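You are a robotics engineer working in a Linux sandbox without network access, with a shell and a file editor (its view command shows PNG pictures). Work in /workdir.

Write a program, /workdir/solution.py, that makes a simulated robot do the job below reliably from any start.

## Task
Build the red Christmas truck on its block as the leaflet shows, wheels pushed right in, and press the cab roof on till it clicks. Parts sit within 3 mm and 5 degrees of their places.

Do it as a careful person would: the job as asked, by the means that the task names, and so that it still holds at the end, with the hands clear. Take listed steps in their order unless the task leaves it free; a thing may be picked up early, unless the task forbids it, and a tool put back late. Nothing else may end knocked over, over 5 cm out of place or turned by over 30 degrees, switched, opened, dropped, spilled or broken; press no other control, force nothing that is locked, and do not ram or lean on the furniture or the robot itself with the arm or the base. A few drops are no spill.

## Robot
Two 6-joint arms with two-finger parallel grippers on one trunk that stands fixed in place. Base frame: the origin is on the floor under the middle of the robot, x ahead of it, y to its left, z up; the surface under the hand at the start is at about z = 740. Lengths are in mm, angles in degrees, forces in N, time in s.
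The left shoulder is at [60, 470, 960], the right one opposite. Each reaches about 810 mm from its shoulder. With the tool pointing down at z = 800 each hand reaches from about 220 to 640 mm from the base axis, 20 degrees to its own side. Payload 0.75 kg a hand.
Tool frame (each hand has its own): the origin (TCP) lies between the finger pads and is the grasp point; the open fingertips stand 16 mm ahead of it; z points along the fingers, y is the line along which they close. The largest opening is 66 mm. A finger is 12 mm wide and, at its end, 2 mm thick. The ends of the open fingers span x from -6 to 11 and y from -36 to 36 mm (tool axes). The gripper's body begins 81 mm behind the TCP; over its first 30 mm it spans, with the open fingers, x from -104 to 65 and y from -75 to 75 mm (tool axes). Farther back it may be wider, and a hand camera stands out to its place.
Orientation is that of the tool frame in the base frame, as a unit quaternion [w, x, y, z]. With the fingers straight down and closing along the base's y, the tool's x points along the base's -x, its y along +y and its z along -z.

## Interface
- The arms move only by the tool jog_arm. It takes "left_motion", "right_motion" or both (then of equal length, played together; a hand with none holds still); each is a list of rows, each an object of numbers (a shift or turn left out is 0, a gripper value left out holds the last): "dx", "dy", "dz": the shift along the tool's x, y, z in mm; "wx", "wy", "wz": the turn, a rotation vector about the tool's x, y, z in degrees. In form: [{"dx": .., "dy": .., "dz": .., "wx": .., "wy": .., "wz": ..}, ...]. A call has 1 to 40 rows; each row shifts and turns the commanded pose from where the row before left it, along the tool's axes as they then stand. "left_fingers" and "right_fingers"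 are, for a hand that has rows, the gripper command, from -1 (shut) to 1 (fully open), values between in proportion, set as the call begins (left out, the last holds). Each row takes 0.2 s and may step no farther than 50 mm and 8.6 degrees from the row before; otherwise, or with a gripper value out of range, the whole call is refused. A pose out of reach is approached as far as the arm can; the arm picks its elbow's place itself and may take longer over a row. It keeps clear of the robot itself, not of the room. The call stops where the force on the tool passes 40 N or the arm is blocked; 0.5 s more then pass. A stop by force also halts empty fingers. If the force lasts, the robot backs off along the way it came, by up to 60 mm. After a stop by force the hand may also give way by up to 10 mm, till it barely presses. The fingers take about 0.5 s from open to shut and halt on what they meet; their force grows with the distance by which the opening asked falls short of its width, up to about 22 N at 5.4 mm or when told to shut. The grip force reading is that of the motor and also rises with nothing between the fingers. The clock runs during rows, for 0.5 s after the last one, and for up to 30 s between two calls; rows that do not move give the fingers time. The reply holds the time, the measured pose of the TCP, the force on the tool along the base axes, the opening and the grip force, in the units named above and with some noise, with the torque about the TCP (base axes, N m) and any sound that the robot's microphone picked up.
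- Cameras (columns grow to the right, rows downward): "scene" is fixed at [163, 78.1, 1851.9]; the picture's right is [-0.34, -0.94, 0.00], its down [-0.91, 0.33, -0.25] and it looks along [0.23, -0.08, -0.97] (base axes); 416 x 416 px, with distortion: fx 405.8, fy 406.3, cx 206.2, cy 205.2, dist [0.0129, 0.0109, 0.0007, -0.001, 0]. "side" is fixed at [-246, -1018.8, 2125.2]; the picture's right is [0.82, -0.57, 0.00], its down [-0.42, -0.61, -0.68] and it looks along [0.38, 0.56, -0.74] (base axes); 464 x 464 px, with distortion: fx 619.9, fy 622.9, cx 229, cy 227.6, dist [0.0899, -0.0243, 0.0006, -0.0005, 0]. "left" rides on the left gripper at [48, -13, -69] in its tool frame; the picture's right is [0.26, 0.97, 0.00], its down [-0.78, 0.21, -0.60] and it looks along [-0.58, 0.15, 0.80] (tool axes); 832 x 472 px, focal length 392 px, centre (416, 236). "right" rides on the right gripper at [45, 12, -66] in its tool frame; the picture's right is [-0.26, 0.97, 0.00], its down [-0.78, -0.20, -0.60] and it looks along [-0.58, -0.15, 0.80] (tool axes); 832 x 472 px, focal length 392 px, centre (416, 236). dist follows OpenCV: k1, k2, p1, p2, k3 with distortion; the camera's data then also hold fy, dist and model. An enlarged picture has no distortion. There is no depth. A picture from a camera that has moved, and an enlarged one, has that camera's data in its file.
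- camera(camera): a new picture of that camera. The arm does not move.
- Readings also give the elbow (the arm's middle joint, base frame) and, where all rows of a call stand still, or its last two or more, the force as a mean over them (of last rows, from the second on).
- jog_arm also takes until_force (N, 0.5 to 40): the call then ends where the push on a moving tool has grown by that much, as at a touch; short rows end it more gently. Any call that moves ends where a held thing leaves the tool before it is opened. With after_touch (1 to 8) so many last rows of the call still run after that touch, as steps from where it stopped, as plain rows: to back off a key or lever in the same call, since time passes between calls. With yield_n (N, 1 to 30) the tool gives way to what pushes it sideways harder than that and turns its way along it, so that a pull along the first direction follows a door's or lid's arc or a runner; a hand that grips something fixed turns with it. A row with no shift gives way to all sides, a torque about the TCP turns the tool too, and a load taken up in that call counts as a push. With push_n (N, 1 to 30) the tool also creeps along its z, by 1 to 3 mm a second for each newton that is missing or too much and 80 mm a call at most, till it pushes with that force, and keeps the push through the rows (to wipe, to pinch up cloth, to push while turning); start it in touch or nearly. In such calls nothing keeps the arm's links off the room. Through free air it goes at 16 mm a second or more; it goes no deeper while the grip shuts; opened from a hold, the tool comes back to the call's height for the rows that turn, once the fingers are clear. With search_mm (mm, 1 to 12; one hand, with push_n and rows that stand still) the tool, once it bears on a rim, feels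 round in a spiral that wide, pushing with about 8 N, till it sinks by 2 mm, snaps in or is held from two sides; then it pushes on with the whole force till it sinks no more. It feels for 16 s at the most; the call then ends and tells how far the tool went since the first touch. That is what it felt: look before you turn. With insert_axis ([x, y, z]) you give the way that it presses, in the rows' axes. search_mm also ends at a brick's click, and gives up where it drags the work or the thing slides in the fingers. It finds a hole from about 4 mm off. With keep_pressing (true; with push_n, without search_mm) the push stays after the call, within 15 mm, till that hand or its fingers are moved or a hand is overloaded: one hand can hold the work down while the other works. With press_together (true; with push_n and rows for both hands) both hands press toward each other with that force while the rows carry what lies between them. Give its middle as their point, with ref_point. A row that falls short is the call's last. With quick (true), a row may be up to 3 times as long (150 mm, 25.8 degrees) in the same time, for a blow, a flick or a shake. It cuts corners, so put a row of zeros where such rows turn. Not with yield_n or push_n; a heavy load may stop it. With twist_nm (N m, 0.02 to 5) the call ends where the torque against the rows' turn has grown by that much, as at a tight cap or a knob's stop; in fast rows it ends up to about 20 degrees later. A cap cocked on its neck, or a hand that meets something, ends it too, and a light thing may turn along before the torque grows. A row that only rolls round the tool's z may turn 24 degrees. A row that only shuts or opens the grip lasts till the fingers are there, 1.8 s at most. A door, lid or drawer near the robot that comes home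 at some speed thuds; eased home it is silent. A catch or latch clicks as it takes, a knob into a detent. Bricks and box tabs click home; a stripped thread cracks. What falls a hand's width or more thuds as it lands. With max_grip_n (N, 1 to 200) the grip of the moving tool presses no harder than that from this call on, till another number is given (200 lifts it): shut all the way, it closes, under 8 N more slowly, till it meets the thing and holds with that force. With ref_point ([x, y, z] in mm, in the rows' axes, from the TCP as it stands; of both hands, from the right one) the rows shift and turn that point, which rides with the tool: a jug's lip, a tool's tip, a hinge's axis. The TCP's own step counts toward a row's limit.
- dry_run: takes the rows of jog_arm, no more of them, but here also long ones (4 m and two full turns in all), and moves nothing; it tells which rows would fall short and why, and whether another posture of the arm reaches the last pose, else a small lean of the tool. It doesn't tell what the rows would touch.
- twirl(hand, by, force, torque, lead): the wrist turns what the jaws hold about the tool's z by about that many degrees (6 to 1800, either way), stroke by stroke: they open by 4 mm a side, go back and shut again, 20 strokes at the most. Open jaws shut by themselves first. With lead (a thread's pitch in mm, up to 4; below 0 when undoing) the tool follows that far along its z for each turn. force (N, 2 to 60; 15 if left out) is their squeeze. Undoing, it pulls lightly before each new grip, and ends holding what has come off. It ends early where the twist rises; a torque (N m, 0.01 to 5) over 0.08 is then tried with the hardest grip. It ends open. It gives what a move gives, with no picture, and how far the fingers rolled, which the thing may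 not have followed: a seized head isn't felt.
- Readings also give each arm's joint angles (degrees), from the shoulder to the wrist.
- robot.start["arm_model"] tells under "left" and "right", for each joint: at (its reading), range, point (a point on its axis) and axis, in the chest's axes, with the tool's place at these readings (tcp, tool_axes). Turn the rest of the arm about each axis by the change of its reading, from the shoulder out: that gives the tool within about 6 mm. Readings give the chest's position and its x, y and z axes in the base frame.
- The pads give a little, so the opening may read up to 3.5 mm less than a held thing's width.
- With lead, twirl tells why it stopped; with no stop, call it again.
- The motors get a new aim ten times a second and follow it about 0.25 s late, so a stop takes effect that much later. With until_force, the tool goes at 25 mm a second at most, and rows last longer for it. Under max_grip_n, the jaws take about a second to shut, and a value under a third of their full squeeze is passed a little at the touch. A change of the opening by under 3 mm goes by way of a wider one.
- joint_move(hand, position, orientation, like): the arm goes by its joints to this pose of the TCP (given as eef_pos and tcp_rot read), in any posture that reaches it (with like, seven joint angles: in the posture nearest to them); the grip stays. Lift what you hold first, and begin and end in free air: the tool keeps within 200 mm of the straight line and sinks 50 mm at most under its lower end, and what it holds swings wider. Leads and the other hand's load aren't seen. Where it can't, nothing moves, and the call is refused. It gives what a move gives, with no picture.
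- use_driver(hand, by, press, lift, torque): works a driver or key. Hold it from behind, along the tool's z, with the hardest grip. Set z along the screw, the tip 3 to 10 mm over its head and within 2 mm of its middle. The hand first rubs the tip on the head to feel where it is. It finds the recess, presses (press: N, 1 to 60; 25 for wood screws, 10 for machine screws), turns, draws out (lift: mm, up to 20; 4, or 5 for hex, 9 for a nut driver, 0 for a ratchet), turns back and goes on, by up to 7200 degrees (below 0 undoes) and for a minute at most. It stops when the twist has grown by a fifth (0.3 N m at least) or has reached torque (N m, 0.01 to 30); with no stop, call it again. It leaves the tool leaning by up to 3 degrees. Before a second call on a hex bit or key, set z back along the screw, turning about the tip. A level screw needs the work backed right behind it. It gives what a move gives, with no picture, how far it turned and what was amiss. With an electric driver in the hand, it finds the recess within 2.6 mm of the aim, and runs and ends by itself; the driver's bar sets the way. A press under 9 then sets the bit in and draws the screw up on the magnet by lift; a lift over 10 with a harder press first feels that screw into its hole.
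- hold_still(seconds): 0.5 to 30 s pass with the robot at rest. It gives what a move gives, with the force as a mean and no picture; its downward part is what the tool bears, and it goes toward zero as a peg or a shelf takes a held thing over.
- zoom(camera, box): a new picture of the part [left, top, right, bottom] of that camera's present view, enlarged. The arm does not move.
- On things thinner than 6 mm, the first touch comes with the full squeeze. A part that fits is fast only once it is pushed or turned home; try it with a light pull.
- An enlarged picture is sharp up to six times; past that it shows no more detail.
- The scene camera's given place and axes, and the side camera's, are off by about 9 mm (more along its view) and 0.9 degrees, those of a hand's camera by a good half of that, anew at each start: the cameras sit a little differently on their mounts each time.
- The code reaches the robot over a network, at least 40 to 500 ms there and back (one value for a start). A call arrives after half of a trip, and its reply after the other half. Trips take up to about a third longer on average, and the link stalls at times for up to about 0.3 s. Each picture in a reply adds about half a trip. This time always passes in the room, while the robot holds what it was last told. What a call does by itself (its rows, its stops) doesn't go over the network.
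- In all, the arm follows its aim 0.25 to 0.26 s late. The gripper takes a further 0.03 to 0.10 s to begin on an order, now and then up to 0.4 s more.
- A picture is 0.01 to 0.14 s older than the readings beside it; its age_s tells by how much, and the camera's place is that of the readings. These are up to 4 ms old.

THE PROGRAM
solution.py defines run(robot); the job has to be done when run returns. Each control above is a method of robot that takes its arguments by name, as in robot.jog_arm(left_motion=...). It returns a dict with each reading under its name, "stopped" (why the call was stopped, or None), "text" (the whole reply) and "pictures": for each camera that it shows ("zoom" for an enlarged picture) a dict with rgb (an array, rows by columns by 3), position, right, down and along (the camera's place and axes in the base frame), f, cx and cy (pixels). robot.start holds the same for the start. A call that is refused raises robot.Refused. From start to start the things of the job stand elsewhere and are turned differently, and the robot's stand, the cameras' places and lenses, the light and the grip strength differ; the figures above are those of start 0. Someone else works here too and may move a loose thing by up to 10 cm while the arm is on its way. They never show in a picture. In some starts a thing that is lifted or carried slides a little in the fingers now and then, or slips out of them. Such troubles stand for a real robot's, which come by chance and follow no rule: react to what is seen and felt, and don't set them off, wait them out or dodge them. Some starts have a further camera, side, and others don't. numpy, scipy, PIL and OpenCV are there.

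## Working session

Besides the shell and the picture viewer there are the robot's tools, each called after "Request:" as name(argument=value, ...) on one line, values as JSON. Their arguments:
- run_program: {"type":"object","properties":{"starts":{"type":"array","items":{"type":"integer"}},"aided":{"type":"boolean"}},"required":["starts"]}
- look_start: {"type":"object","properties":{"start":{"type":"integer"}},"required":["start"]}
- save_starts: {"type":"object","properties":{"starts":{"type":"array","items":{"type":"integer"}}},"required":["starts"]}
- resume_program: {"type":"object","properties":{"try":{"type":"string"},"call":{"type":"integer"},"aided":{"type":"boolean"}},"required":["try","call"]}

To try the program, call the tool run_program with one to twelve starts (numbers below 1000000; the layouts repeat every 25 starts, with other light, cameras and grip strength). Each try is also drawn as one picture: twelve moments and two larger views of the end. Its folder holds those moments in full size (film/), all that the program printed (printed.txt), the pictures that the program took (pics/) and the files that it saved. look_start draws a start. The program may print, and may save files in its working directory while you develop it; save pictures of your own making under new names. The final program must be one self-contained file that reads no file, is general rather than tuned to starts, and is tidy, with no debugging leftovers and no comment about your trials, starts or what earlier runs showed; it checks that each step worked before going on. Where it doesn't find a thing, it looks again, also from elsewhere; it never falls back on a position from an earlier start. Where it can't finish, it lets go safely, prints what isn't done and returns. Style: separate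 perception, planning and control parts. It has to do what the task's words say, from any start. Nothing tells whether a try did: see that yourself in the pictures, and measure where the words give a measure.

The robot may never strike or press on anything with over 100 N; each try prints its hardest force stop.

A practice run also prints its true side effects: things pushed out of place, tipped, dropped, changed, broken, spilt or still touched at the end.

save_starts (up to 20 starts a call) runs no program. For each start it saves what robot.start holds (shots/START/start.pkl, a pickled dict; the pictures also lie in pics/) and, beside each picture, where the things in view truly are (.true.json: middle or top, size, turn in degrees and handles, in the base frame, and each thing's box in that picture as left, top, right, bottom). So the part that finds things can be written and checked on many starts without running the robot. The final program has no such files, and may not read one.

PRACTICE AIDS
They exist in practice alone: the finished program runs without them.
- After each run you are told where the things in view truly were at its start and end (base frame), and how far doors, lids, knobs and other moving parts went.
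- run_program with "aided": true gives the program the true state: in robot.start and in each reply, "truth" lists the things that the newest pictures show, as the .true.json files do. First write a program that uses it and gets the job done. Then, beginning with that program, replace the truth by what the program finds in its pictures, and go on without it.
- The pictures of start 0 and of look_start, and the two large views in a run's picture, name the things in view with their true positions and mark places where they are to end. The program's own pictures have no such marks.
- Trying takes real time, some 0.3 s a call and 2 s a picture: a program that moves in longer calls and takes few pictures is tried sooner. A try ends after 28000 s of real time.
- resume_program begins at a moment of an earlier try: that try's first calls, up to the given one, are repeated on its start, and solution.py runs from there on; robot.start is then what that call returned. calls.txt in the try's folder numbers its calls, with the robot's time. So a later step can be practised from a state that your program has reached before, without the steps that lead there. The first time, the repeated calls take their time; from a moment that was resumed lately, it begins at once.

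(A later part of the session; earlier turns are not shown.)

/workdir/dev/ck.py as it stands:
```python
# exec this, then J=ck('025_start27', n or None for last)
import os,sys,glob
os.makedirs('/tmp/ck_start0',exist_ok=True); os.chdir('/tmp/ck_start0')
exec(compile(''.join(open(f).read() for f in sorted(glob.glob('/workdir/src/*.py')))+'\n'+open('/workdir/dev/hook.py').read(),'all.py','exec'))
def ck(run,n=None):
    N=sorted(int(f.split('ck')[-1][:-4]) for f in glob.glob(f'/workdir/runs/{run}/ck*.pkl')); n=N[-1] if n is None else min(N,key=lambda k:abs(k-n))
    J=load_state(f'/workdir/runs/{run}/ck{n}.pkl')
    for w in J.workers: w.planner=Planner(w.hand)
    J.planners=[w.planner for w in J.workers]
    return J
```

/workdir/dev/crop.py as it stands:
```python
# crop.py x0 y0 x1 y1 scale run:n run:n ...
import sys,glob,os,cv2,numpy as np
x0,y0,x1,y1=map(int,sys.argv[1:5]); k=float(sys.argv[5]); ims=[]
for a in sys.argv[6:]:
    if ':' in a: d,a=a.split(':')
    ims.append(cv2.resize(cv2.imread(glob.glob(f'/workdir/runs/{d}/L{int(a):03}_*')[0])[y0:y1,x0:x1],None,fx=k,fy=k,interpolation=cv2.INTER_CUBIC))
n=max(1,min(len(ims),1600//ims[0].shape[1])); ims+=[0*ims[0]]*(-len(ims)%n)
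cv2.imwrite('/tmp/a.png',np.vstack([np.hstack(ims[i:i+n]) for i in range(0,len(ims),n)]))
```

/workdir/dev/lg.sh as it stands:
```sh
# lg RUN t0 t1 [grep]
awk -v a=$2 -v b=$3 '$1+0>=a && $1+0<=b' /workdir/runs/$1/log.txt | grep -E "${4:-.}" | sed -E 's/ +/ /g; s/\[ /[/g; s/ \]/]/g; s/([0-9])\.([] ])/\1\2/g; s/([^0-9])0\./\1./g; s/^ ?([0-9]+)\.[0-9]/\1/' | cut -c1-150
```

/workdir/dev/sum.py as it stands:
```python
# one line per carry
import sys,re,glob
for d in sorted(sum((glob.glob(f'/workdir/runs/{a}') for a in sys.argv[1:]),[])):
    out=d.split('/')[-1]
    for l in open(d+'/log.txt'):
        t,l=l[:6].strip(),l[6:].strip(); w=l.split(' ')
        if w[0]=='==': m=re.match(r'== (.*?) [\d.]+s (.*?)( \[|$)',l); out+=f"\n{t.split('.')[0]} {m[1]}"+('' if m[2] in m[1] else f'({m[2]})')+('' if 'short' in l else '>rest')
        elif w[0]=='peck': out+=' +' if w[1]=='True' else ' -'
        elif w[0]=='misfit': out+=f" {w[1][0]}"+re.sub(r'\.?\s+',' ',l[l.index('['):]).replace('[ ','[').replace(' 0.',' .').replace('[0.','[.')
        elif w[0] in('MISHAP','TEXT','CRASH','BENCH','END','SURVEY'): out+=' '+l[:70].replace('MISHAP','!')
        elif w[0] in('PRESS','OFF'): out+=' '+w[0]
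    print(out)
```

Request:
run_program(starts=[51,53,25,43,52,38])

```text
start 51: the program ran to its end; ended at 1317 s after 583 calls; force stops 0; side effects: none; picture: runs/026_start51/film.png
truly, at the start (base frame, mm): truck wheel middle [312.0, 100.0, 771.0], turned 89.0 degrees; truck wheel middle [427.0, 83.0, 771.0], turned 114.0 degrees; bed side middle [546.0, 68.0, 766.0], turned -58.0 degrees; stake rail middle [525.0, 145.0, 775.0], turned 0.0 degrees; little fir tree middle [642.0, 243.0, 790.0], turned 95.0 degrees; truck wheel middle [290.0, -174.0, 771.0], turned 0.0 degrees; truck wheel middle [397.0, -195.0, 771.0], turned 116.0 degrees; bed side middle [500.0, -180.0, 766.0], turned 0.0 degrees; stake rail middle [597.0, -372.0, 762.0], turned 167.0 degrees; little fir tree middle [469.0, -296.0, 799.0], turned -169.0 degrees; truck hood middle [294.0, 203.0, 768.0], turned -164.0 degrees; truck cab middle [380.0, -290.0, 789.0], turned 0.0 degrees; radiator grille middle [400.0, 195.0, 773.0], turned 0.0 degrees; tailgate middle [470.0, 210.0, 773.0], turned 0.0 degrees; cab roof middle [290.0, -335.0, 756.0], turned -91.0 degrees; truck chassis middle [422.0, -50.0, 781.0], turned 0.0 degrees
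truly, at the end (base frame, mm): truck wheel middle [345.0, -10.0, 775.0], turned 179.0 degrees; truck wheel middle [499.0, -14.0, 775.0], turned 179.0 degrees; bed side middle [499.0, -10.0, 802.0], turned 178.0 degrees; stake rail middle [499.0, -18.0, 827.0], turned -2.0 degrees; little fir tree middle [472.0, -52.0, 826.0], turned -18.0 degrees; truck wheel middle [496.0, -91.0, 775.0], turned -2.0 degrees; truck wheel middle [342.0, -87.0, 775.0], turned -1.0 degrees; bed side middle [496.0, -96.0, 802.0], turned -2.0 degrees; stake rail middle [496.0, -87.0, 827.0], turned 178.0 degrees; little fir tree middle [524.0, -54.0, 826.0], turned -149.0 degrees; truck hood middle [344.0, -49.0, 804.0], turned -2.0 degrees; truck cab middle [408.0, -50.0, 825.0], turned -2.0 degrees; radiator grille middle [303.0, -47.0, 797.0], turned -2.0 degrees; tailgate middle [547.0, -55.0, 797.0], turned -2.0 degrees; cab roof middle [408.0, -50.0, 864.0], turned -2.0 degrees; red napkin middle [376.0, 425.0, 756.0], its own corners [[355.0, 524.0, 741.0], [283.0, 417.0, 745.0], [344.0, 330.0, 769.0], [477.0, 463.0, 741.0]], 35% lying open
At the tailgate: the left arm can't reach.
The truck is built.

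start 53: the program ran to its end; ended at 2063 s after 771 calls; force stops 0; side effects: none; picture: runs/026_start53/film.png
truly, at the start (base frame, mm): truck wheel middle [290.0, 174.0, 771.0], turned -180.0 degrees; truck wheel middle [438.0, 176.0, 771.0], turned -46.0 degrees; bed side middle [604.0, -10.0, 766.0], turned 86.0 degrees; stake rail middle [610.0, 230.0, 752.0], turned 98.0 degrees; little fir tree middle [618.0, 352.0, 790.0], turned 8.0 degrees; truck wheel middle [260.0, -102.0, 771.0], turned -121.0 degrees; truck wheel middle [385.0, -100.0, 771.0], turned 33.0 degrees; bed side middle [478.0, -38.0, 766.0], turned 174.0 degrees; stake rail middle [502.0, -234.0, 753.0], turned -91.0 degrees; little fir tree middle [622.0, -287.0, 790.0], turned 52.0 degrees; truck hood middle [316.0, 273.0, 768.0], turned 171.0 degrees; truck cab middle [380.0, -190.0, 789.0], turned 0.0 degrees; radiator grille middle [400.0, 295.0, 773.0], turned 0.0 degrees; tailgate middle [470.0, 310.0, 773.0], turned 0.0 degrees; cab roof middle [267.0, -208.0, 756.0], turned 122.0 degrees; truck chassis middle [422.0, 50.0, 781.0], turned 0.0 degrees
truly, at the end (base frame, mm): truck wheel middle [342.0, 86.0, 775.0], turned -177.0 degrees; truck wheel middle [496.0, 92.0, 775.0], turned -177.0 degrees; bed side middle [499.0, 10.0, 802.0], turned 2.0 degrees; stake rail middle [498.0, 18.0, 827.0], turned 3.0 degrees; little fir tree middle [523.0, 55.0, 826.0], turned -5.0 degrees; truck wheel middle [499.0, 15.0, 775.0], turned 3.0 degrees; truck wheel middle [345.0, 8.0, 775.0], turned 2.0 degrees; bed side middle [496.0, 96.0, 802.0], turned -178.0 degrees; stake rail middle [496.0, 88.0, 827.0], turned 2.0 degrees; little fir tree middle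 [472.0, 52.0, 826.0], turned 100.0 degrees; truck hood middle [344.0, 47.0, 804.0], turned 2.0 degrees; truck cab middle [408.0, 50.0, 825.0], turned 2.0 degrees; radiator grille middle [303.0, 46.0, 797.0], turned 2.0 degrees; tailgate middle [547.0, 55.0, 797.0], turned 2.0 degrees; cab roof middle [408.0, 50.0, 864.0], turned 3.0 degrees; cross panel middle [397.0, -765.0, 804.0], turned -90.0 degrees
At the right stake rail: the stake rail isn't seen in the fingers.
At the right stake rail: the stake rail isn't seen in the fingers.
Then the stake rail isn't seen in the fingers.
Then the stake rail isn't seen in the fingers.
Then the stake rail isn't seen in the fingers.
The truck is built.

start 25: the program ran to its end; ended at 475 s after 248 calls; force stops 0; side effects: none; picture: runs/026_start25/film.png
truly, at the start (base frame, mm): truck wheel middle [290.0, 74.0, 771.0], turned 180.0 degrees; truck wheel middle [370.0, 74.0, 771.0], turned 180.0 degrees; bed side middle [481.0, 68.0, 766.0], turned -96.0 degrees; stake rail middle [622.0, 99.0, 762.0], turned 89.0 degrees; little fir tree middle [599.0, 335.0, 757.0], turned 8.0 degrees; truck wheel middle [320.0, -162.0, 771.0], turned 119.0 degrees; truck wheel middle [400.0, -183.0, 771.0], turned 72.0 degrees; bed side middle [500.0, -180.0, 766.0], turned 0.0 degrees; stake rail middle [587.0, -235.0, 771.0], turned 79.0 degrees; little fir tree middle [697.0, -340.0, 757.0], turned -92.0 degrees; truck hood middle [298.0, 225.0, 768.0], turned 115.0 degrees; truck cab middle [393.0, -313.0, 789.0], turned 57.0 degrees; radiator grille middle [400.0, 195.0, 773.0], turned 0.0 degrees; tailgate middle [470.0, 210.0, 773.0], turned 0.0 degrees; cab roof middle [260.0, -338.0, 756.0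], turned -79.0 degrees; truck chassis middle [422.0, -50.0, 781.0], turned 0.0 degrees
truly, at the end (base frame, mm): truck wheel middle [344.0, 137.0, 772.0], turned 121.0 degrees; truck wheel middle [370.0, 31.0, 767.0], turned 154.0 degrees; bed side middle [529.0, 62.0, 766.0], turned -60.0 degrees; stake rail middle [622.0, 99.0, 762.0], turned 89.0 degrees; little fir tree middle [599.0, 335.0, 757.0], turned 8.0 degrees; truck wheel middle [320.0, -162.0, 771.0], turned 119.0 degrees; truck wheel middle [400.0, -183.0, 771.0], turned 72.0 degrees; bed side middle [500.0, -180.0, 766.0], turned 0.0 degrees; stake rail middle [587.0, -235.0, 771.0], turned 79.0 degrees; little fir tree middle [697.0, -340.0, 757.0], turned -92.0 degrees; truck hood middle [298.0, 225.0, 768.0], turned 115.0 degrees; truck cab middle [393.0, -313.0, 789.0], turned 57.0 degrees; radiator grille middle [400.0, 195.0, 773.0], turned 0.0 degrees; tailgate middle [470.0, 210.0, 773.0], turned 0.0 degrees; cab roof middle [260.0, -338.0, 756.0], turned -79.0 degrees; red napkin middle [376.0, 425.0, 756.0], its own corners [[355.0, 524.0, 741.0], [283.0, 417.0, 745.0], [344.0, 330.0, 769.0], [477.0, 463.0, 741.0]], 35% lying open
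At the front left wheel: the wheel is no longer where it was.
Not done: front left wheel, rear left wheel, front right wheel, rear right wheel, cab, hood, roof, grille, left bed side, right bed side, tailgate, rear tree, front tree, left stake rail, right stake rail.

start 43: the program ran to its end; ended at 1104 s after 547 calls; force stops 0; side effects: none; picture: runs/026_start43/film.png
truly, at the start (base frame, mm): truck wheel middle [320.0, 243.0, 771.0], turned 0.0 degrees; truck wheel middle [435.0, 147.0, 771.0], turned 51.0 degrees; bed side middle [623.0, 21.0, 755.0], turned -96.0 degrees; stake rail middle [568.0, 172.0, 771.0], turned 97.0 degrees; little fir tree middle [644.0, 345.0, 790.0], turned -153.0 degrees; truck wheel middle [303.0, -117.0, 771.0], turned 172.0 degrees; truck wheel middle [372.0, -98.0, 771.0], turned -36.0 degrees; bed side middle [459.0, -69.0, 766.0], turned -125.0 degrees; stake rail middle [636.0, -263.0, 762.0], turned 55.0 degrees; little fir tree middle [555.0, -295.0, 790.0], turned 41.0 degrees; truck hood middle [305.0, 336.0, 768.0], turned 112.0 degrees; truck cab middle [442.0, -225.0, 789.0], turned 126.0 degrees; radiator grille middle [400.0, 295.0, 773.0], turned 0.0 degrees; tailgate middle [470.0, 310.0, 773.0], turned 0.0 degrees; cab roof middle [262.0, -219.0, 756.0], turned -33.0 degrees; truck chassis middle [422.0, 50.0, 781.0], turned 0.0 degrees
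truly, at the end (base frame, mm): truck wheel middle [345.0, 92.0, 775.0], turned 178.0 degrees; truck wheel middle [499.0, 87.0, 775.0], turned 178.0 degrees; bed side middle [631.0, 16.0, 755.0], turned -90.0 degrees; stake rail middle [568.0, 172.0, 771.0], turned 97.0 degrees; little fir tree middle [644.0, 345.0, 790.0], turned -153.0 degrees; truck wheel middle [496.0, 9.0, 775.0], turned -2.0 degrees; truck wheel middle [342.0, 14.0, 775.0], turned -1.0 degrees; bed side middle [499.0, 91.0, 802.0], turned 178.0 degrees; stake rail middle [636.0, -263.0, 762.0], turned 55.0 degrees; little fir tree middle [555.0, -295.0, 790.0], turned 41.0 degrees; truck hood middle [344.0, 52.0, 804.0], turned -2.0 degrees; truck cab middle [408.0, 50.0, 825.0], turned -2.0 degrees; radiator grille middle [303.0, 54.0, 797.0], turned -2.0 degrees; tailgate middle [470.0, 310.0, 773.0], turned 0.0 degrees; cab roof middle [408.0, 50.0, 864.0], turned 178.0 degrees; cross panel middle [397.0, -765.0, 804.0], turned -90.0 degrees
At the left bed side: the left arm was stopped: stopped in row 9 (left hand): the held thing left the tool; the commanded pose is now the measured one.
At the right bed side: the fingers met something on the way to the bed side.
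At the right bed side: the fingers met something on the way to the bed side.
At the right bed side: the fingers met something on the way to the bed side.
At the right bed side: the fingers met something on the way to the bed side.
At the right bed side: the fingers met something on the way to the bed side.
At the right bed side: the fingers met something on the way to the bed side.
At the right bed side: the fingers met something on the way to the bed side.
At the right bed side: no bed side can be brought to its place.
At the right bed side: no bed side can be brought to its place.
At the right bed side: no bed side can be brought to its place.
At the right bed side: no bed side can be brought to its place.
At the right bed side: no bed side can be brought to its place.
At the right bed side: no bed side can be brought to its place.
At the right bed side: no bed side can be brought to its place.
Not done: right bed side, tailgate, rear tree, front tree, left stake rail, right stake rail.

start 52: the program ran to its end; ended at 1394 s after 786 calls; force stops 0; side effects: none; picture: runs/026_start52/film.png
truly, at the start (base frame, mm): truck wheel middle [340.0, 174.0, 771.0], turned -180.0 degrees; truck wheel middle [413.0, 161.0, 771.0], turned 91.0 degrees; bed side middle [539.0, 148.0, 766.0], turned -164.0 degrees; stake rail middle [593.0, 205.0, 771.0], turned 176.0 degrees; little fir tree middle [575.0, 289.0, 799.0], turned -110.0 degrees; truck wheel middle [340.0, -74.0, 771.0], turned 0.0 degrees; truck wheel middle [420.0, -74.0, 771.0], turned 0.0 degrees; bed side middle [517.0, -57.0, 766.0], turned -156.0 degrees; stake rail middle [591.0, -286.0, 753.0], turned 165.0 degrees; little fir tree middle [697.0, -98.0, 767.0],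 turned -76.0 degrees; truck hood middle [327.0, 318.0, 768.0], turned -15.0 degrees; truck cab middle [473.0, -198.0, 789.0], turned 83.0 degrees; radiator grille middle [450.0, 295.0, 773.0], turned 0.0 degrees; tailgate middle [520.0, 310.0, 773.0], turned 0.0 degrees; cab roof middle [324.0, -216.0, 756.0], turned 150.0 degrees; truck chassis middle [472.0, 50.0, 781.0], turned 0.0 degrees
truly, at the end (base frame, mm): truck wheel middle [543.0, 95.0, 775.0], turned -177.0 degrees; truck wheel middle [390.0, 92.0, 775.0], turned 179.0 degrees; bed side middle [543.0, 97.0, 802.0], turned -179.0 degrees; stake rail middle [594.0, 209.0, 771.0], turned 176.0 degrees; little fir tree middle [570.0, 54.0, 826.0], turned -33.0 degrees; truck wheel middle [544.0, 14.0, 775.0], turned -2.0 degrees; truck wheel middle [391.0, 13.0, 775.0], turned 0.0 degrees; bed side middle [544.0, 11.0, 802.0], turned 0.0 degrees; stake rail middle [577.0, -275.0, 746.0], turned -179.0 degrees; little fir tree middle [697.0, -98.0, 767.0], turned -76.0 degrees; truck hood middle [390.0, 52.0, 804.0], turned 180.0 degrees; truck cab middle [455.0, 53.0, 825.0], turned -179.0 degrees; radiator grille middle [350.0, 52.0, 797.0], turned 1.0 degrees; tailgate middle [594.0, 55.0, 797.0], turned 1.0 degrees; cab roof middle [455.0, 53.0, 864.0], turned 0.0 degrees; cross panel middle [447.0, -765.0, 804.0], turned -90.0 degrees
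At the cab: the left arm was stopped: stopped in row 4 (left hand): the arm was blocked; the commanded pose is now the measured one.
At the cab: the left arm was stopped: stopped in row 5 (left hand): the arm was blocked; the commanded pose is now the measured one.
At the front tree: no tree can be brought to its place.
At the front tree: no tree can be brought to its place.
At the front tree: no tree can be brought to its place.
At the front tree: no tree can be brought to its place.
At the front tree: no tree can be brought to its place.
At the front tree: no tree can be brought to its place.
At the front tree: no tree can be brought to its place.
At the front tree: no tree can be brought to its place.
At the front tree: no tree can be brought to its place.
At the front tree: no tree can be brought to its place.
At the front tree: no tree can be brought to its place.
At the front tree: no tree can be brought to its place.
At the front tree: no tree can be brought to its place.
At the front tree: no tree can be brought to its place.
Not done: front tree, left stake rail, right stake rail.

start 38: the program ran to its end; ended at 1844 s after 864 calls; force stops 0; side effects: none; picture: runs/026_start38/film.png
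truly, at the start (base frame, mm): truck wheel middle [359.0, 44.0, 771.0], turned 173.0 degrees; truck wheel middle [490.0, 42.0, 771.0], turned 59.0 degrees; bed side middle [600.0, 80.0, 766.0], turned 180.0 degrees; stake rail middle [535.0, 126.0, 771.0], turned -13.0 degrees; little fir tree middle [676.0, 252.0, 799.0], turned -154.0 degrees; truck wheel middle [373.0, -185.0, 771.0], turned 75.0 degrees; truck wheel middle [517.0, -202.0, 771.0], turned 12.0 degrees; bed side middle [661.0, -155.0, 766.0], turned 6.0 degrees; stake rail middle [670.0, -228.0, 768.0], turned 32.0 degrees; little fir tree middle [549.0, -266.0, 799.0], turned 119.0 degrees; truck hood middle [391.0, 170.0, 768.0], turned -2.0 degrees; truck cab middle [471.0, -309.0, 789.0], turned -177.0 degrees; radiator grille middle [500.0, 195.0, 773.0], turned 0.0 degrees; tailgate middle [570.0, 210.0, 773.0], turned 0.0 degrees; cab roof middle [390.0, -290.0, 756.0], turned 0.0 degrees; truck chassis middle [522.0, -50.0, 781.0], turned 0.0 degrees
truly, at the end (base frame, mm): truck wheel middle [436.0, -11.0, 775.0], turned -177.0 degrees; truck wheel middle [589.0, -2.0, 775.0], turned -175.0 degrees; bed side middle [589.0, 0.0, 802.0], turned -177.0 degrees; stake rail middle [589.0, -8.0, 827.0], turned 3.0 degrees; little fir tree middle [566.0, -44.0, 826.0], turned 101.0 degrees; truck wheel middle [440.0, -90.0, 775.0], turned 3.0 degrees; truck wheel middle [594.0, -82.0, 775.0], turned 0.0 degrees; bed side middle [594.0, -85.0, 802.0], turned 3.0 degrees; stake rail middle [589.0, -78.0, 841.0], turned 2.0 degrees; little fir tree middle [617.0, -41.0, 826.0], turned -81.0 degrees; truck hood middle [438.0, -51.0, 804.0], turned -177.0 degrees; truck cab middle [503.0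, -47.0, 825.0], turned 3.0 degrees; radiator grille middle [398.0, -53.0, 797.0], turned 3.0 degrees; tailgate middle [642.0, -40.0, 797.0], turned 3.0 degrees; cab roof middle [503.0, -47.0, 864.0], turned -177.0 degrees; red napkin middle [476.0, 425.0, 756.0], its own corners [[455.0, 524.0, 741.0], [383.0, 417.0, 745.0], [444.0, 330.0, 769.0], [577.0, 463.0, 741.0]], 35% lying open
At the cab: the right arm was stopped: stopped in row 5 (right hand): the arm was blocked; the commanded pose is now the measured one.
At the cab: the right arm was stopped: stopped in row 5 (right hand): the arm was blocked; the commanded pose is now the measured one.
At the cab: the right arm was stopped: stopped in row 5 (right hand): the arm was blocked; the commanded pose is now the measured one.
At the cab: the right arm was stopped: stopped in row 5 (right hand): the arm was blocked; the commanded pose is now the measured one.
At the left stake rail: the stake rail lies otherwise than it seemed.
At the left stake rail: the stake rail isn't seen in the fingers.
Then the stake rail isn't seen in the fingers.
Then the stake rail isn't seen in the fingers.
Then the stake rail isn't seen in the fingers.
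At the right stake rail: the stake rail lies otherwise than it seemed.
The truck is built.
```

```bash
cd /workdir
sed -i "s/elif w\[0\] in('MISHAP','TEXT','CRASH','BENCH','END','SURVEY'): out+=' '+l\[:70\]/elif w[0] in('BENCH','SURVEY','INSPECT'): out+=' '+w[0][:4]+(w[1] if w[0]!='BENCH' else '')\n        elif w[0] in('MISHAP','TEXT','CRASH','END'): out+=' '+l[:50]/" dev/sum.py; python dev/sum.py '026_start25' | cut -c1-200; bash dev/lg.sh 026_start25 0 200 "==|SURV|INSP|MISH" ; python dev/sum.py '026_start38' | cut -c1-420 | tail -n +6
```

```text
026_start25 SURVL1
12 front left wheel ! the wheel is no longer where it was BENC SURVL6 INSPL8
76 front left wheel>rest
114 front left wheel(bed side)>rest
147 front left wheel>rest
180 front left wheel>rest
208 front left wheel>rest
237 front left wheel>rest
265 front left wheel>rest
293 front left wheel>rest
324 front left wheel>rest
353 front left wheel>rest
382 front left wheel>rest
412 front left wheel>rest
441 front left wheel>rest END cpu 73 MB 575
12 SURVEY L1 14s base[-5 9 -10] 
12 == front left wheel .1s wheel [-55 125 23] cost 3 l w46 tilt10 gaze27 skew0 spare26 at[0 -8 -3] short2/0
54 MISHAP the wheel is no longer where it was
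62 SURVEY L6 2s lost [] new ['wheel? [-55 81 17] up[-0 1 -0] .82'] lacks []
76 INSPECT L8 1s wheel [-55 81 18] up[-0 1 0] .78 -> ['wheel [-55 81 18] up[-0 1 0] .72']
76 == front left wheel 3.4s wheel [-135 125 23] cost 3 l w46 tilt20 gaze18 skew0 spare33 at[0 -7 -3]
114 == front left wheel 3.8s bed side [56 118 17] cost 1 l w14 tilt15 gaze23 skew0 spare21 at[-38 0 26]
147 == front left wheel 3.0s wheel [-83 195 23] cost 3 l w46 tilt20 gaze18 skew0 spare33 at[0 -7 -3]
180 == front left wheel 2.5s wheel [-89 201 23] cost 3 l w46 tilt20 gaze18 skew0 spare33 at[0 -7 -3]
307 rear right wheel + f[.7 .6 .3] c[.2 .5 2.1] TEXT ['stopped in row 5 (right hand): the arm was  ! the right arm was stopped: stopped in row 5 BENC BENC SURVL44 TEXT ['stopped in row 5 (right hand): the arm was  ! the right arm was stopped: stopped in row 5 BENC BENC SURVL47 TEXT ['stopped in row 5 (right hand): the arm was  ! the right arm was stopped: stopped in row 5 BENC BENC SURVL50 TEXT ['stopped in row 5 (ri
664 cab - f[12.4 2.6 .7] + f[.5 .2 .2] c[.3 .3 .2]
746 hood + f[-0.1 .4 .3] c[-0.6 .7 .3]
813 roof - f[7.4 .9 .3] - f[9.1 1.7 .8] - f[8.9 2.2 .4] TEXT ['heard: snap'] + f[.9 .8 .5] c[.6 .2 1.3]
942 grille + f[3.1 .3 .8] c[1.6 .2 1.1] PRESS c[1.1 .5 .4]
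1041 left bed side + f[-0.4 .8 .6] c[-0.2 .4 .3]
1108 right bed side + f[-0.5 .5 .2] c[-0.1 .4 .2]
1168 tailgate f[4.8 2.7 8 ] - f[9.2 1.9 8.1] + f[4.7 2.9 8.7] c[1.6 .9 4.7] PRESS c[.2 .3 1.7]
1290 rear tree + f[.9 1.1 .6] c[.6 .4 .7]
1351 front tree + f[1 .7 .9] c[1 .2 .1] INSPL142 INSPL144
1445 left stake rail ! the stake rail lies otherwise than it seeme INSPL147
1473 left stake rail ! the stake rail isn't seen in the fingers ! the stake rail isn't seen in the fingers ! the stake rail isn't seen in the fingers ! the stake rail isn't seen in the fingers BENC SURVL155 INSPL157
1537 left stake rail>rest
1574 left stake rail + f[-1.3 .5 .4] c[-1.2 .6 .9]
1672 right stake rail BENC ! the stake rail lies otherwise than it seeme
1690 right stake rail + f[-3.3 .4 1.1] c[-2 2 .6] BENC BENC SURVL188 END cpu 141 MB 574
```

```bash
cd /workdir && bash dev/lg.sh 026_start38 1420 1800 "==|SURV|INSP|MISH|pick|grip|watch|view|land|creep|peck|BENC" | cut -c1-135; python dev/crop.py 166 0 666 330 0.8 026_start38:142 145 147 150 151 175 177 178 179 180 182 184
```

```text
1422 L140 view b.81 t.5 c.75/.5 True .62/1.7 [.2 -.2 .5 -.1 0 -.2]
1430 INSPECT L142 5s stake rail [24 174 37] up[-0 -0 -1] .58 -> ['stake rail [30 171 19] up[-0 -0 1] .52']
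1445 INSPECT L144 4s stake rail [156 -156 49] up[.3 .2 1] .09 -> ['stake rail? [180 -177 9] up[.3 .9 -.3] .51']
1445 == left stake rail .1s stake rail [30 171 19] cost 5 l w6 tilt20 gaze55 skew5 spare16 at[26 0 24] short0/0
1460 L145 pick b.77 t.4 c.51/.5 True .80/.9 [-3.2 2.4 .2 1.7 -3.9 1.2]
1460 MISHAP the stake rail lies otherwise than it seemed
1473 INSPECT L147 3s stake rail [180 -176 8] up[.4 .9 -.3] .55 -> ['stake rail [170 -163 6] up[.3 -.9 .3] .60']
1473 == left stake rail .1s stake rail [26 174 19] cost 5 l w6 tilt21 gaze56 skew5 spare17 at[26 0 24] short0/0
1488 L148 view b.81 t.4 c.77/.4 True .77/.4 [.1 -.4 0 0 0 .1]
1494 L149 pick b.76 t.4 c.54/.4 True .74/.7 [.8 .5 -.7 .9 -.5 .1]
1497 L150 pick b.74 t.3 c.55/.5 True .69/.6 [-.2 -.6 .3 -1.5 .1 0]
1503 grip 4.8 [.4 .3 .2]
1506 L151 watch b.75 t.5 c.57/.5 False .28/8.3 [-0 0 -0 0 -0 0]
1506 MISHAP the stake rail isn't seen in the fingers
1507 L152 watch b.74 t.6 c.53/.7 False .37/10.7 [-0 0 -0 0 -0 0]
1507 MISHAP the stake rail isn't seen in the fingers
1510 L153 watch b.74 t.4 c.56/.5 False .37/12.7 [-0 0 -0 0 -0 0]
1510 MISHAP the stake rail isn't seen in the fingers
1512 L154 watch b.76 t.4 c.61/.4 False .41/14.3 [-0 0 -0 0 -0 0]
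1512 MISHAP the stake rail isn't seen in the fingers
1519 BENCH [-.5 .1 0] [0 0 -.1] [107.5 -6.1 0]
1519 SURVEY L155 7s lost [] new ['stake rail? [35 192 16] up[-.1 1 -.1] .70'] lacks []
1537 INSPECT L157 1s stake rail [34 191 20] up[-.1 1 0] .72 -> ['stake rail [34 191 20] up[-.1 1 0] .65']
1537 == left stake rail 1.7s stake rail [34 191 20] cost 21 l w10 tilt55 gaze21 skew0 spare30 at[42 5 31]
1547 L158 pick b.78 t.3 c.58/.7 True .74/.6 [-.1 .2 .2 .3 .4 -.2]
1550 L159 pick b.72 t.2 c.60/.7 True .74/.5 [-.2 -.1 -.2 -.1 0 0]
1556 grip 8.8 [-.5 .7 -.6]
1558 L160 watch b.76 t.4 c.71/.7 True .75/.7 [-2.6 .6 -2.7 .1 1.3 -.7]
1566 L161 watch b.77 t.3 c.63/.5 True .70/.6 [.2 -0 .5 -1 -.4 .1]
1570 creep True [.4 .9 .9]
1574 == left stake rail .1s stake rail [35 122 22] cost 4 l w6 tilt31 gaze15 skew5 spare18 at[0 0 24] short0/0
1586 L163 pick b.74 t.3 c.59/.5 True .78/.7 [.5 .5 .3 .7 -.4 .5]
1589 L164 pick b.81 t.2 c.00/1.2 True .66/.6 [.2 -0 -.3 -.1 -.5 -.1]
1595 grip 4.8 [.4 .5 -.1]
1597 L165 watch b.81 t.5 c.05/1.6 True .74/1.1 [-.3 2.1 .3 4.8 .8 -2.1]
1601 L166 view b.80 t.4 c.69/.5 True .69/.5 [-.2 .3 0 0 0 -.1]
1613 L167 watch b.81 t.2 c.80/.5 True .77/.9 [-.3 -.2 .4 -.1 1.4 .3]
1620 L168 view b.82 t.3 c.65/.5 True .67/1.1 [.4 -.8 .4 -1.6 -.9 -.2]
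1628 creep True [-.3 -.7 -1.4]
1628 L169 watch b.82 t.2 c.67/.4 True .69/.9 [0 -.1 0 -.1 .1 -.3]
1628 L170 watch b.81 t.2 c.63/.4 
1646 land [-.5 .9 -5.2 -.6 1.2 -5.1]
1650 creep True [-.3 .5 -4.2]
1655 creep True [.3 -.7 -.3]
1655 peck True
1655 L171 watch b.80 t.3 c.71/.6 True .66/1.2 [.2 -.7 .1 -1.1 -.7 .3]
1655 L172 watch b.81 t.3 c.71/.5 
1672 L173 view b.80 t.3 c.55/.4 True .65/.9 [-.7 -.2 -1.3 -.4 .5 .5]
1672 == right stake rail .3s stake rail [167 -162 4] cost 18 r w6 tilt26 gaze62 skew5 spare22 at[26 0 24] short0/0
1686 L174 pick b.78 t1.0 c.00/.4 True .70/1.7 [-2.6 -.4 -2.7 -1.8 .7 .5]
1689 BENCH [2.7 1.2 0] [0 0 -.3] [110.2 -5.4 0]
1689 L175 pick b.72 t.2 c.00/.4 True .62/1.3 [-2.5 .5 -.2 -.9 -.7 -1.3]
1689 MISHAP the stake rail lies otherwise than it seemed
1690 == right stake rail .4s stake rail [172 -160 2] cost 25 r w6 tilt26 gaze62 skew5 spare23 at[26 0 24] short0/0
1701 L176 view b.83 t1.9 c.78/.4 True .78/.4 [.3 .1 0 0 0 -.1]
1711 L177 pick b.77 t.9 c.00/.4 True .73/1.2 [1.1 -.1 -.9 .5 .2 .9]
1713 L178 pick b.73 t.6 c.00/.4 True .59/1.1 [-.9 .4 .2 -.5 -0 -.2]
1719 grip 5.4 [-.5 -.2 -0]
1721 L179 watch b.74 t.7 c.00/.4 True .67/3.9 [5.6 -1.9 -8.7 20.4 7.6 -7.2]
1726 L180 watch b.82 t2.1 c.57/.4 True .45/2.0 [-1.7 .3 2.2 -1.2 .3 -.2]
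1733 L181 view b.81 t1.1 c.61/.4 True .59/1.7 [11.7 -2.7 2.4 -.6 -2.1 1.2]
1740 creep True [.2 -.5 -3.7]
1740 L182 watch b.78 t.6 c.64/.4 True .58/1.5 [.3 -.5 -.7 .6 .2 .3]
1740 L183 watch b.82 t.9 c.80/.4 
1754 land [-.7 .1 -.3 -.6 -.5 -.6]
1758 creep True [-.6 .3 -.1]
1762 creep True [-.3 -0 -.3]
1762 peck True
1762 L184 watch b.79 t.6 c.68/.6 False .00/2.4 [-0 0 -0 0 0 -0]
1762 L185 watch b.83 t.9 c.55/.5 True .69/1.5 [-0 -.1 -1.2 .2 -1 .1]
1782 L186 view b.81 t1.0 c.64/.4 True .77/1.2 [-2 -.4 -2 -.1 .1 -.6]
1792 creep False [-8.2 .4 .5]
```

View /tmp/a.png

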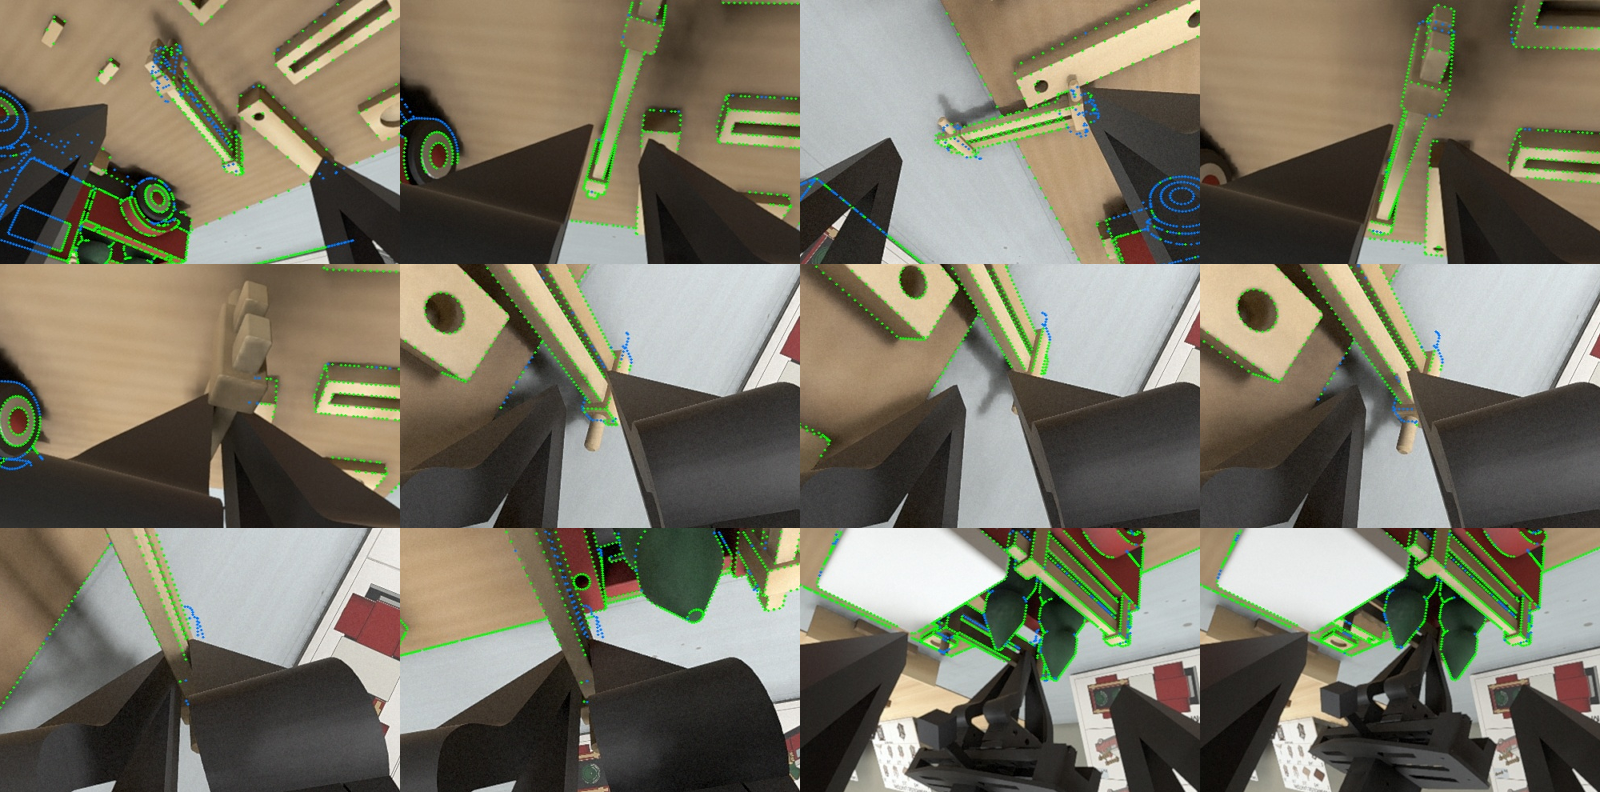

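```bash
cd /workdir && cat src/30_vision.py; ls runs/026_start38/pics | sed -n '1,4p;30,32p'; cat runs/026_start38/pics/$(ls runs/026_start38/pics | grep 'left.*json' | tail -1) | cut -c1-400
```

```text
# ======================================================================================
# Perception: fitting the shapes to pictures
# ======================================================================================

OPPONENT = np.array([(0.25, 0.35, 0.15), (1.6, -1.6, 0), (0, 1.5, -1.5)], np.float32)


def tone(rgb):
    """Log brightness and two log colour ratios; their differences ignore exposure and cast."""
    return np.log(rgb + np.float32(12)) @ OPPONENT.T


def shaded(material, normal):
    """Faces that are turned away from above are darker, and warmer from the board's glow."""
    light = np.interp(normal[:, 2], (-1, 0, 0.7, 1), (0.4, 0.55, 0.93, 1))[:, None]
    return COLOURS[material] * light ** (0.92, 1.03, 1.15)


def sample(image, pixels, mode=cv2.INTER_LINEAR):
    """The image's values at a 2-d array of pixels."""
    return cv2.remap(image, np.asarray(pixels, np.float32), None, mode,
                     borderMode=cv2.BORDER_REPLICATE)


def camera_pose(picture):
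    axes = np.stack([picture["right"], picture["down"], picture["along"]], 1)
    return pose(picture["position"], squared_up(axes))


class View:
    """A picture without distortion, and the frame of the camera that took it."""

    def __init__(self, picture, camera):
        self.camera = camera
        self.rgb = picture["rgb"]
        self.focal = np.array([picture["f"], picture.get("fy", picture["f"])])
        self.centre = np.array([picture["cx"], picture["cy"]]) - 0.5
        self.size = np.array(self.rgb.shape[1::-1])

    def project(self, points):
        seen = apply(inv(self.camera.pose), points)
        depth = np.maximum(seen[..., 2], 1e-3)
        return self.centre + self.focal * seen[..., :2] / depth[..., None], depth

    def rays(self, pixels):
        flat = (pixels - self.centre) / self.focal
        return unit(np.c_[flat, np.ones(len(flat))]) @ self.camera.pose[:3, :3].T

    def inside(self, pixels, margin=3):
        return np.all((pixels > margin) & (pixels < self.size - 1 - margin), -1)

    def tones(self, blur, shrink=1):
        image = self.rgb
        if shrink > 1:
            image = cv2.resize(image, None, fx=1 / shrink, fy=1 / shrink,
                               interpolation=cv2.INTER_AREA)
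        return tone(cv2.GaussianBlur(image.astype(np.float32), (0, 0), blur / shrink))


class Outline:
    """The edge points of one body that a view should show, and the contrast due at each."""

    def __init__(self, view, body, scenery, most, spacing=3.0):
        self.view, self.body = view, body
        where, eye = body.pose, view.camera.pose[:3, 3]
        rows = body.shape.edges
        sight = unit(apply(inv(where), eye) - rows[:, :3])
        f1, f2 = np.sum(sight * rows[:, 6:9], 1), np.sum(sight * rows[:, 9:12], 1)
        rows = rows[(f1 * f2 < 0) | ((rows[:, 12] > 0) & (np.minimum(f1, f2) > 0.08))]
        pixels, depth = view.project(apply(where, rows[:, :3]))
        rows = rows[view.inside(pixels) & (depth > 15)]
        self.points, self.tangents = rows[:, :3], rows[:, 3:6]
        if not len(rows):
            return
        self.update()
        run = np.cumsum(np.minimum(rows[:, 13] * self.stretch, 3 * spacing))
        self.keep(np.diff(run // max(spacing, run[-1] / most), prepend=0) > 0)
        count = len(self.points)
        side = 2.0 * self.normals
        depth, material, normal, owner = (
            value.reshape((3, count) + value.shape[1:]) for value in cast(scenery, eye, view.rays(
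                np.vstack([self.pixels, self.pixels - side, self.pixels + side]))))
        distance = norm(apply(where, self.points) - eye, axis=1)
        self.sides = [tone(shaded(material[k], normal[k])) for k in (1, 2)]
        self.contrast = self.sides[1] - self.sides[0]
        self.materials = material[1:].T
        alike = ((material[1] == material[2]) & (np.sum(normal[1] * normal[2], 1) > 0.8)
                 & (np.abs(depth[1] - depth[2]) < 6))
        shown = (depth[0] > distance - 1.5) & ~alike
        if body.shape.solids[0].material != ROBOT:
            shown &= np.all(material != ROBOT, 0)
        self.contrast, self.materials = self.contrast[shown], self.materials[shown]
        self.sides = [side[shown] for side in self.sides]
        self.keep(shown)

    def __len__(self):
        return len(self.points)

    def keep(self, which):
        self.points, self.tangents = self.points[which], self.tangents[which]
        self.update()

    def update(self):
        where = self.body.pose
        self.pixels, self.depth = self.view.project(apply(where, self.points))
        along = self.view.project(apply(where, self.points + 0.1 * self.tangents))[0] - self.pixels
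        self.stretch = 10 * norm(along, axis=1)
        self.normals = unit(along[:, ::-1] * (1, -1))

    def jacobian(self, frames):
        """How each pixel moves with a twist of each frame: points x 2 x 6 frames."""
        camera = self.view.camera.pose
        points = apply(self.body.pose, self.points)
        flat = (self.pixels - self.view.centre) / self.view.focal
        by_world = (camera[:3, :2].T - flat[:, :, None] * camera[:3, 2]) * (
            self.view.focal / self.depth[:, None])[:, :, None]
        out = np.zeros((len(points), 2, 6 * len(frames)))
        for k, frame in enumerate(frames):
            sign = int(self.body.rides_on(frame)) - int(self.view.camera.rides_on(frame))
            if sign:
                where = frame.pose
                by_shift = sign * by_world @ where[:3, :3]
                out[:, :, 6 * k:6 * k + 3] = by_shift
                out[:, :, 6 * k + 3:6 * k + 6] = RAD * np.cross(
                    apply(inv(where), points)[:, None], by_shift)
        return out

    def find_edges(self, reach):
        """Looks across the outline for the likeliest few edges at each point."""
        steps = np.arange(-reach - 3, reach + 4)
        along = self.normals[:, ::-1] * (1, -1)
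        line = self.pixels[:, None] + steps[:, None] * self.normals[:, None]
        rgb = np.mean([sample(self.view.rgb, line + k * along[:, None]) for k in (-1.5, -0.5, 0.5, 1.5)],
                      0, dtype=np.float32)
        tones = tone(rgb)
        slope = norm(rgb[:, 2:] - rgb[:, :-2], axis=-1)
        before, here, after = slope[:, 1:-3], slope[:, 2:-2], slope[:, 3:-1]
        step = tones[:, 5:-1] - tones[:, 1:-5]
        sharp = norm(tones[:, 4:-2] - tones[:, 2:-4], axis=-1)
        wide = norm(tones[:, 6:] - tones[:, :-6], axis=-1)
        size, due = norm(step, axis=-1), norm(self.contrast, axis=1)[:, None]
        agreement = np.sum(step * self.contrast[:, None], -1) / (size * due + 1e-6)
        trust = np.minimum(6 * due ** 2, 3) * np.all(self.materials != UNKNOWN, 1)[:, None]
        merit = (sharp ** 2 / (sharp ** 2 + (0.05 + 0.22 * due) ** 2) * np.exp(trust * (agreement - 1))
                 * np.clip(3.5 * sharp / (wide + 0.01) - 1, 0.1, 1)
                 * ((here >= before) & (here > after) & (here > 5)))
        offset = steps[3:-3] + 0.5 * (after - before) / np.maximum(2 * here - before - after, 1e-3)
        best = np.argsort(-merit, 1)[:, :3]
        self.merit = np.take_along_axis(merit, best, 1)
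        offset = np.clip(np.take_along_axis(offset, best, 1), -99, 99)
        self.found = self.pixels[:, None] + offset[:, :, None] * self.normals[:, None]

    def residuals(self, width):
        """Distance to the edge found at each point, and how much it is to be believed."""
        offset = np.sum((self.found - self.pixels[:, None]) * self.normals[:, None], -1)
        weight = self.merit * np.exp(-0.5 * (offset / width) ** 2)
        total = weight.sum(1)
        return (weight * offset).sum(1) / (total + 1e-9), total / (total + 0.15)


class Fit:
    """Moves some frames until the outlines of the bodies lie on the edges in the views.

    `free` maps each frame to its uncertainty: six deviations along its own axes, or a covariance.
    """

    def __init__(self, views, bodies, scenery, free):
        self.views, self.bodies, self.scenery = views, bodies, scenery
        self.frames = list(free)
        self.origins = [frame.local.copy() for frame in self.frames]
        self.prior = np.zeros((6 * len(free),) * 2)
        for k, spread in enumerate(free.values()):
            spread = np.asarray(spread, float)
            self.prior[6 * k:6 * k + 6, 6 * k:6 * k + 6] = (
                np.diag(spread ** 2) if spread.ndim == 1 else spread)
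        self.covariance = self.prior
        self.outlines = []

    def trace(self, most):
        outlines = [Outline(view, body, self.scenery, most)
                    for view in self.views for body in self.bodies]
        self.outlines = [outline for outline in outlines if len(outline)]
        return bool(self.outlines)

    def move(self, step):
        for frame, twist in zip(self.frames, step.reshape(-1, 6)):
            frame.local = twisted(frame.local, twist)
        for outline in self.outlines:
            outline.update()

    def moved(self):
        return np.concatenate([twist_between(origin, frame.local)
                               for origin, frame in zip(self.origins, self.frames)])

    def undo(self):
        for origin, frame in zip(self.origins, self.frames):
            frame.local = origin.copy()

    def search(self, tries=1200):
        """Coarse stage: draws poses from the uncertainty and closes in on the best."""
        if not self.trace(300):
            return self
        random = np.random.default_rng(0)
        root = np.linalg.cholesky(self.prior)
        moves = [(outline.jacobian(self.frames) @ root).astype(np.float32) for outline in self.outlines]
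        spread = np.sqrt(np.median(np.concatenate([np.sum(m ** 2, (1, 2)) for m in moves])) / 2)
        width = np.clip(spread / 2.5, 2, 10)
        guesses = random.normal(size=(tries, len(root)))
        guesses[0] = 0
        metric = sum(np.einsum("nik,nil->kl", m, m) for m in moves) / sum(len(m) for m in moves)
        while True:
            shrink = 2 if width > 2.5 else 1
            tones = {view: view.tones(0.6 * width, shrink) for view in {o.view for o in self.outlines}}
            jitter = np.linalg.cholesky(np.linalg.inv(metric / (0.6 * width) ** 2 + 6 * np.eye(len(root))))
            for _ in range(3):
                score = -0.6 * np.sum(guesses ** 2, 1)
                for outline, move in zip(self.outlines, moves):
                    pixels = outline.pixels.astype(np.float32) + (
                        guesses.astype(np.float32) @ move.reshape(-1, len(root)).T).reshape(len(guesses), -1, 2)
                    pixels = (pixels + 0.5) / shrink - 0.5
                    side = (outline.normals * width * 0.8 / shrink).astype(np.float32)
                    step = sample(tones[outline.view], pixels + side) - sample(tones[outline.view], pixels - side)
                    due = (0.7 * outline.contrast).astype(np.float32)
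                    score += np.sum(2 * np.einsum("gnc,nc->gn", step, due) / (
                        np.einsum("gnc,gnc->gn", step, step) + np.sum(due ** 2, 1) + 0.03), 1)
                best = guesses[np.argsort(-score)[:12]]
                guesses = np.vstack([best, best[:4].mean(0), np.repeat(best, np.arange(26, 2, -2), 0)
                                     + random.normal(size=(180, len(root))) @ jitter.T])
            if width <= 2:
                break
            width = max(2, width / 1.8)
        self.move(root @ best[0])
        return self

    def refine(self, reaches=(6, 3), most=700):
        """Fine stage: weighted least squares on the distances to the edges nearby."""
        stiffness = np.linalg.inv(self.prior)
        for reach in reaches:
            if not self.trace(most):
                break
            rows = []
            for outline in self.outlines:
                outline.find_edges(reach)
                rows.append(np.einsum("ni,nik->nk", outline.normals, outline.jacobian(self.frames)))
            rows = np.vstack(rows)
            for width in np.geomspace(0.6 * reach, 0.9, 6):
                error, weight = np.hstack([o.residuals(width) for o in self.outlines])
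                weight = weight / (2.0 + width ** 2)
                self.covariance = np.linalg.inv(stiffness + (rows.T * weight) @ rows)
                self.move(self.covariance @ (rows.T @ (weight * error) - stiffness @ self.moved()))
        return self

    def support(self, *bodies):
        """The share of these bodies' outline that lies on edges, and the number of its points."""
        weights = [o.residuals(1.0)[1] for o in self.outlines if o.body in (bodies or self.bodies)]
        if not weights:
            return 0.0, 0
        weights = np.concatenate(weights)
        return float(weights.mean()), len(weights)
000_left.json
000_left.png
000_right.json
000_right.png
017_zoom.png
018_zoom.json
018_zoom.png
{"position": [361.4, 88.8, 960.5], "right": [0.7703, 0.6283, -0.109], "down": [0.2328, -0.1179, 0.9654], "along": [0.5936, -0.7691, -0.237], "f": 391.9, "cx": 416.0, "cy": 236.0, "age_s": 0.018}
```

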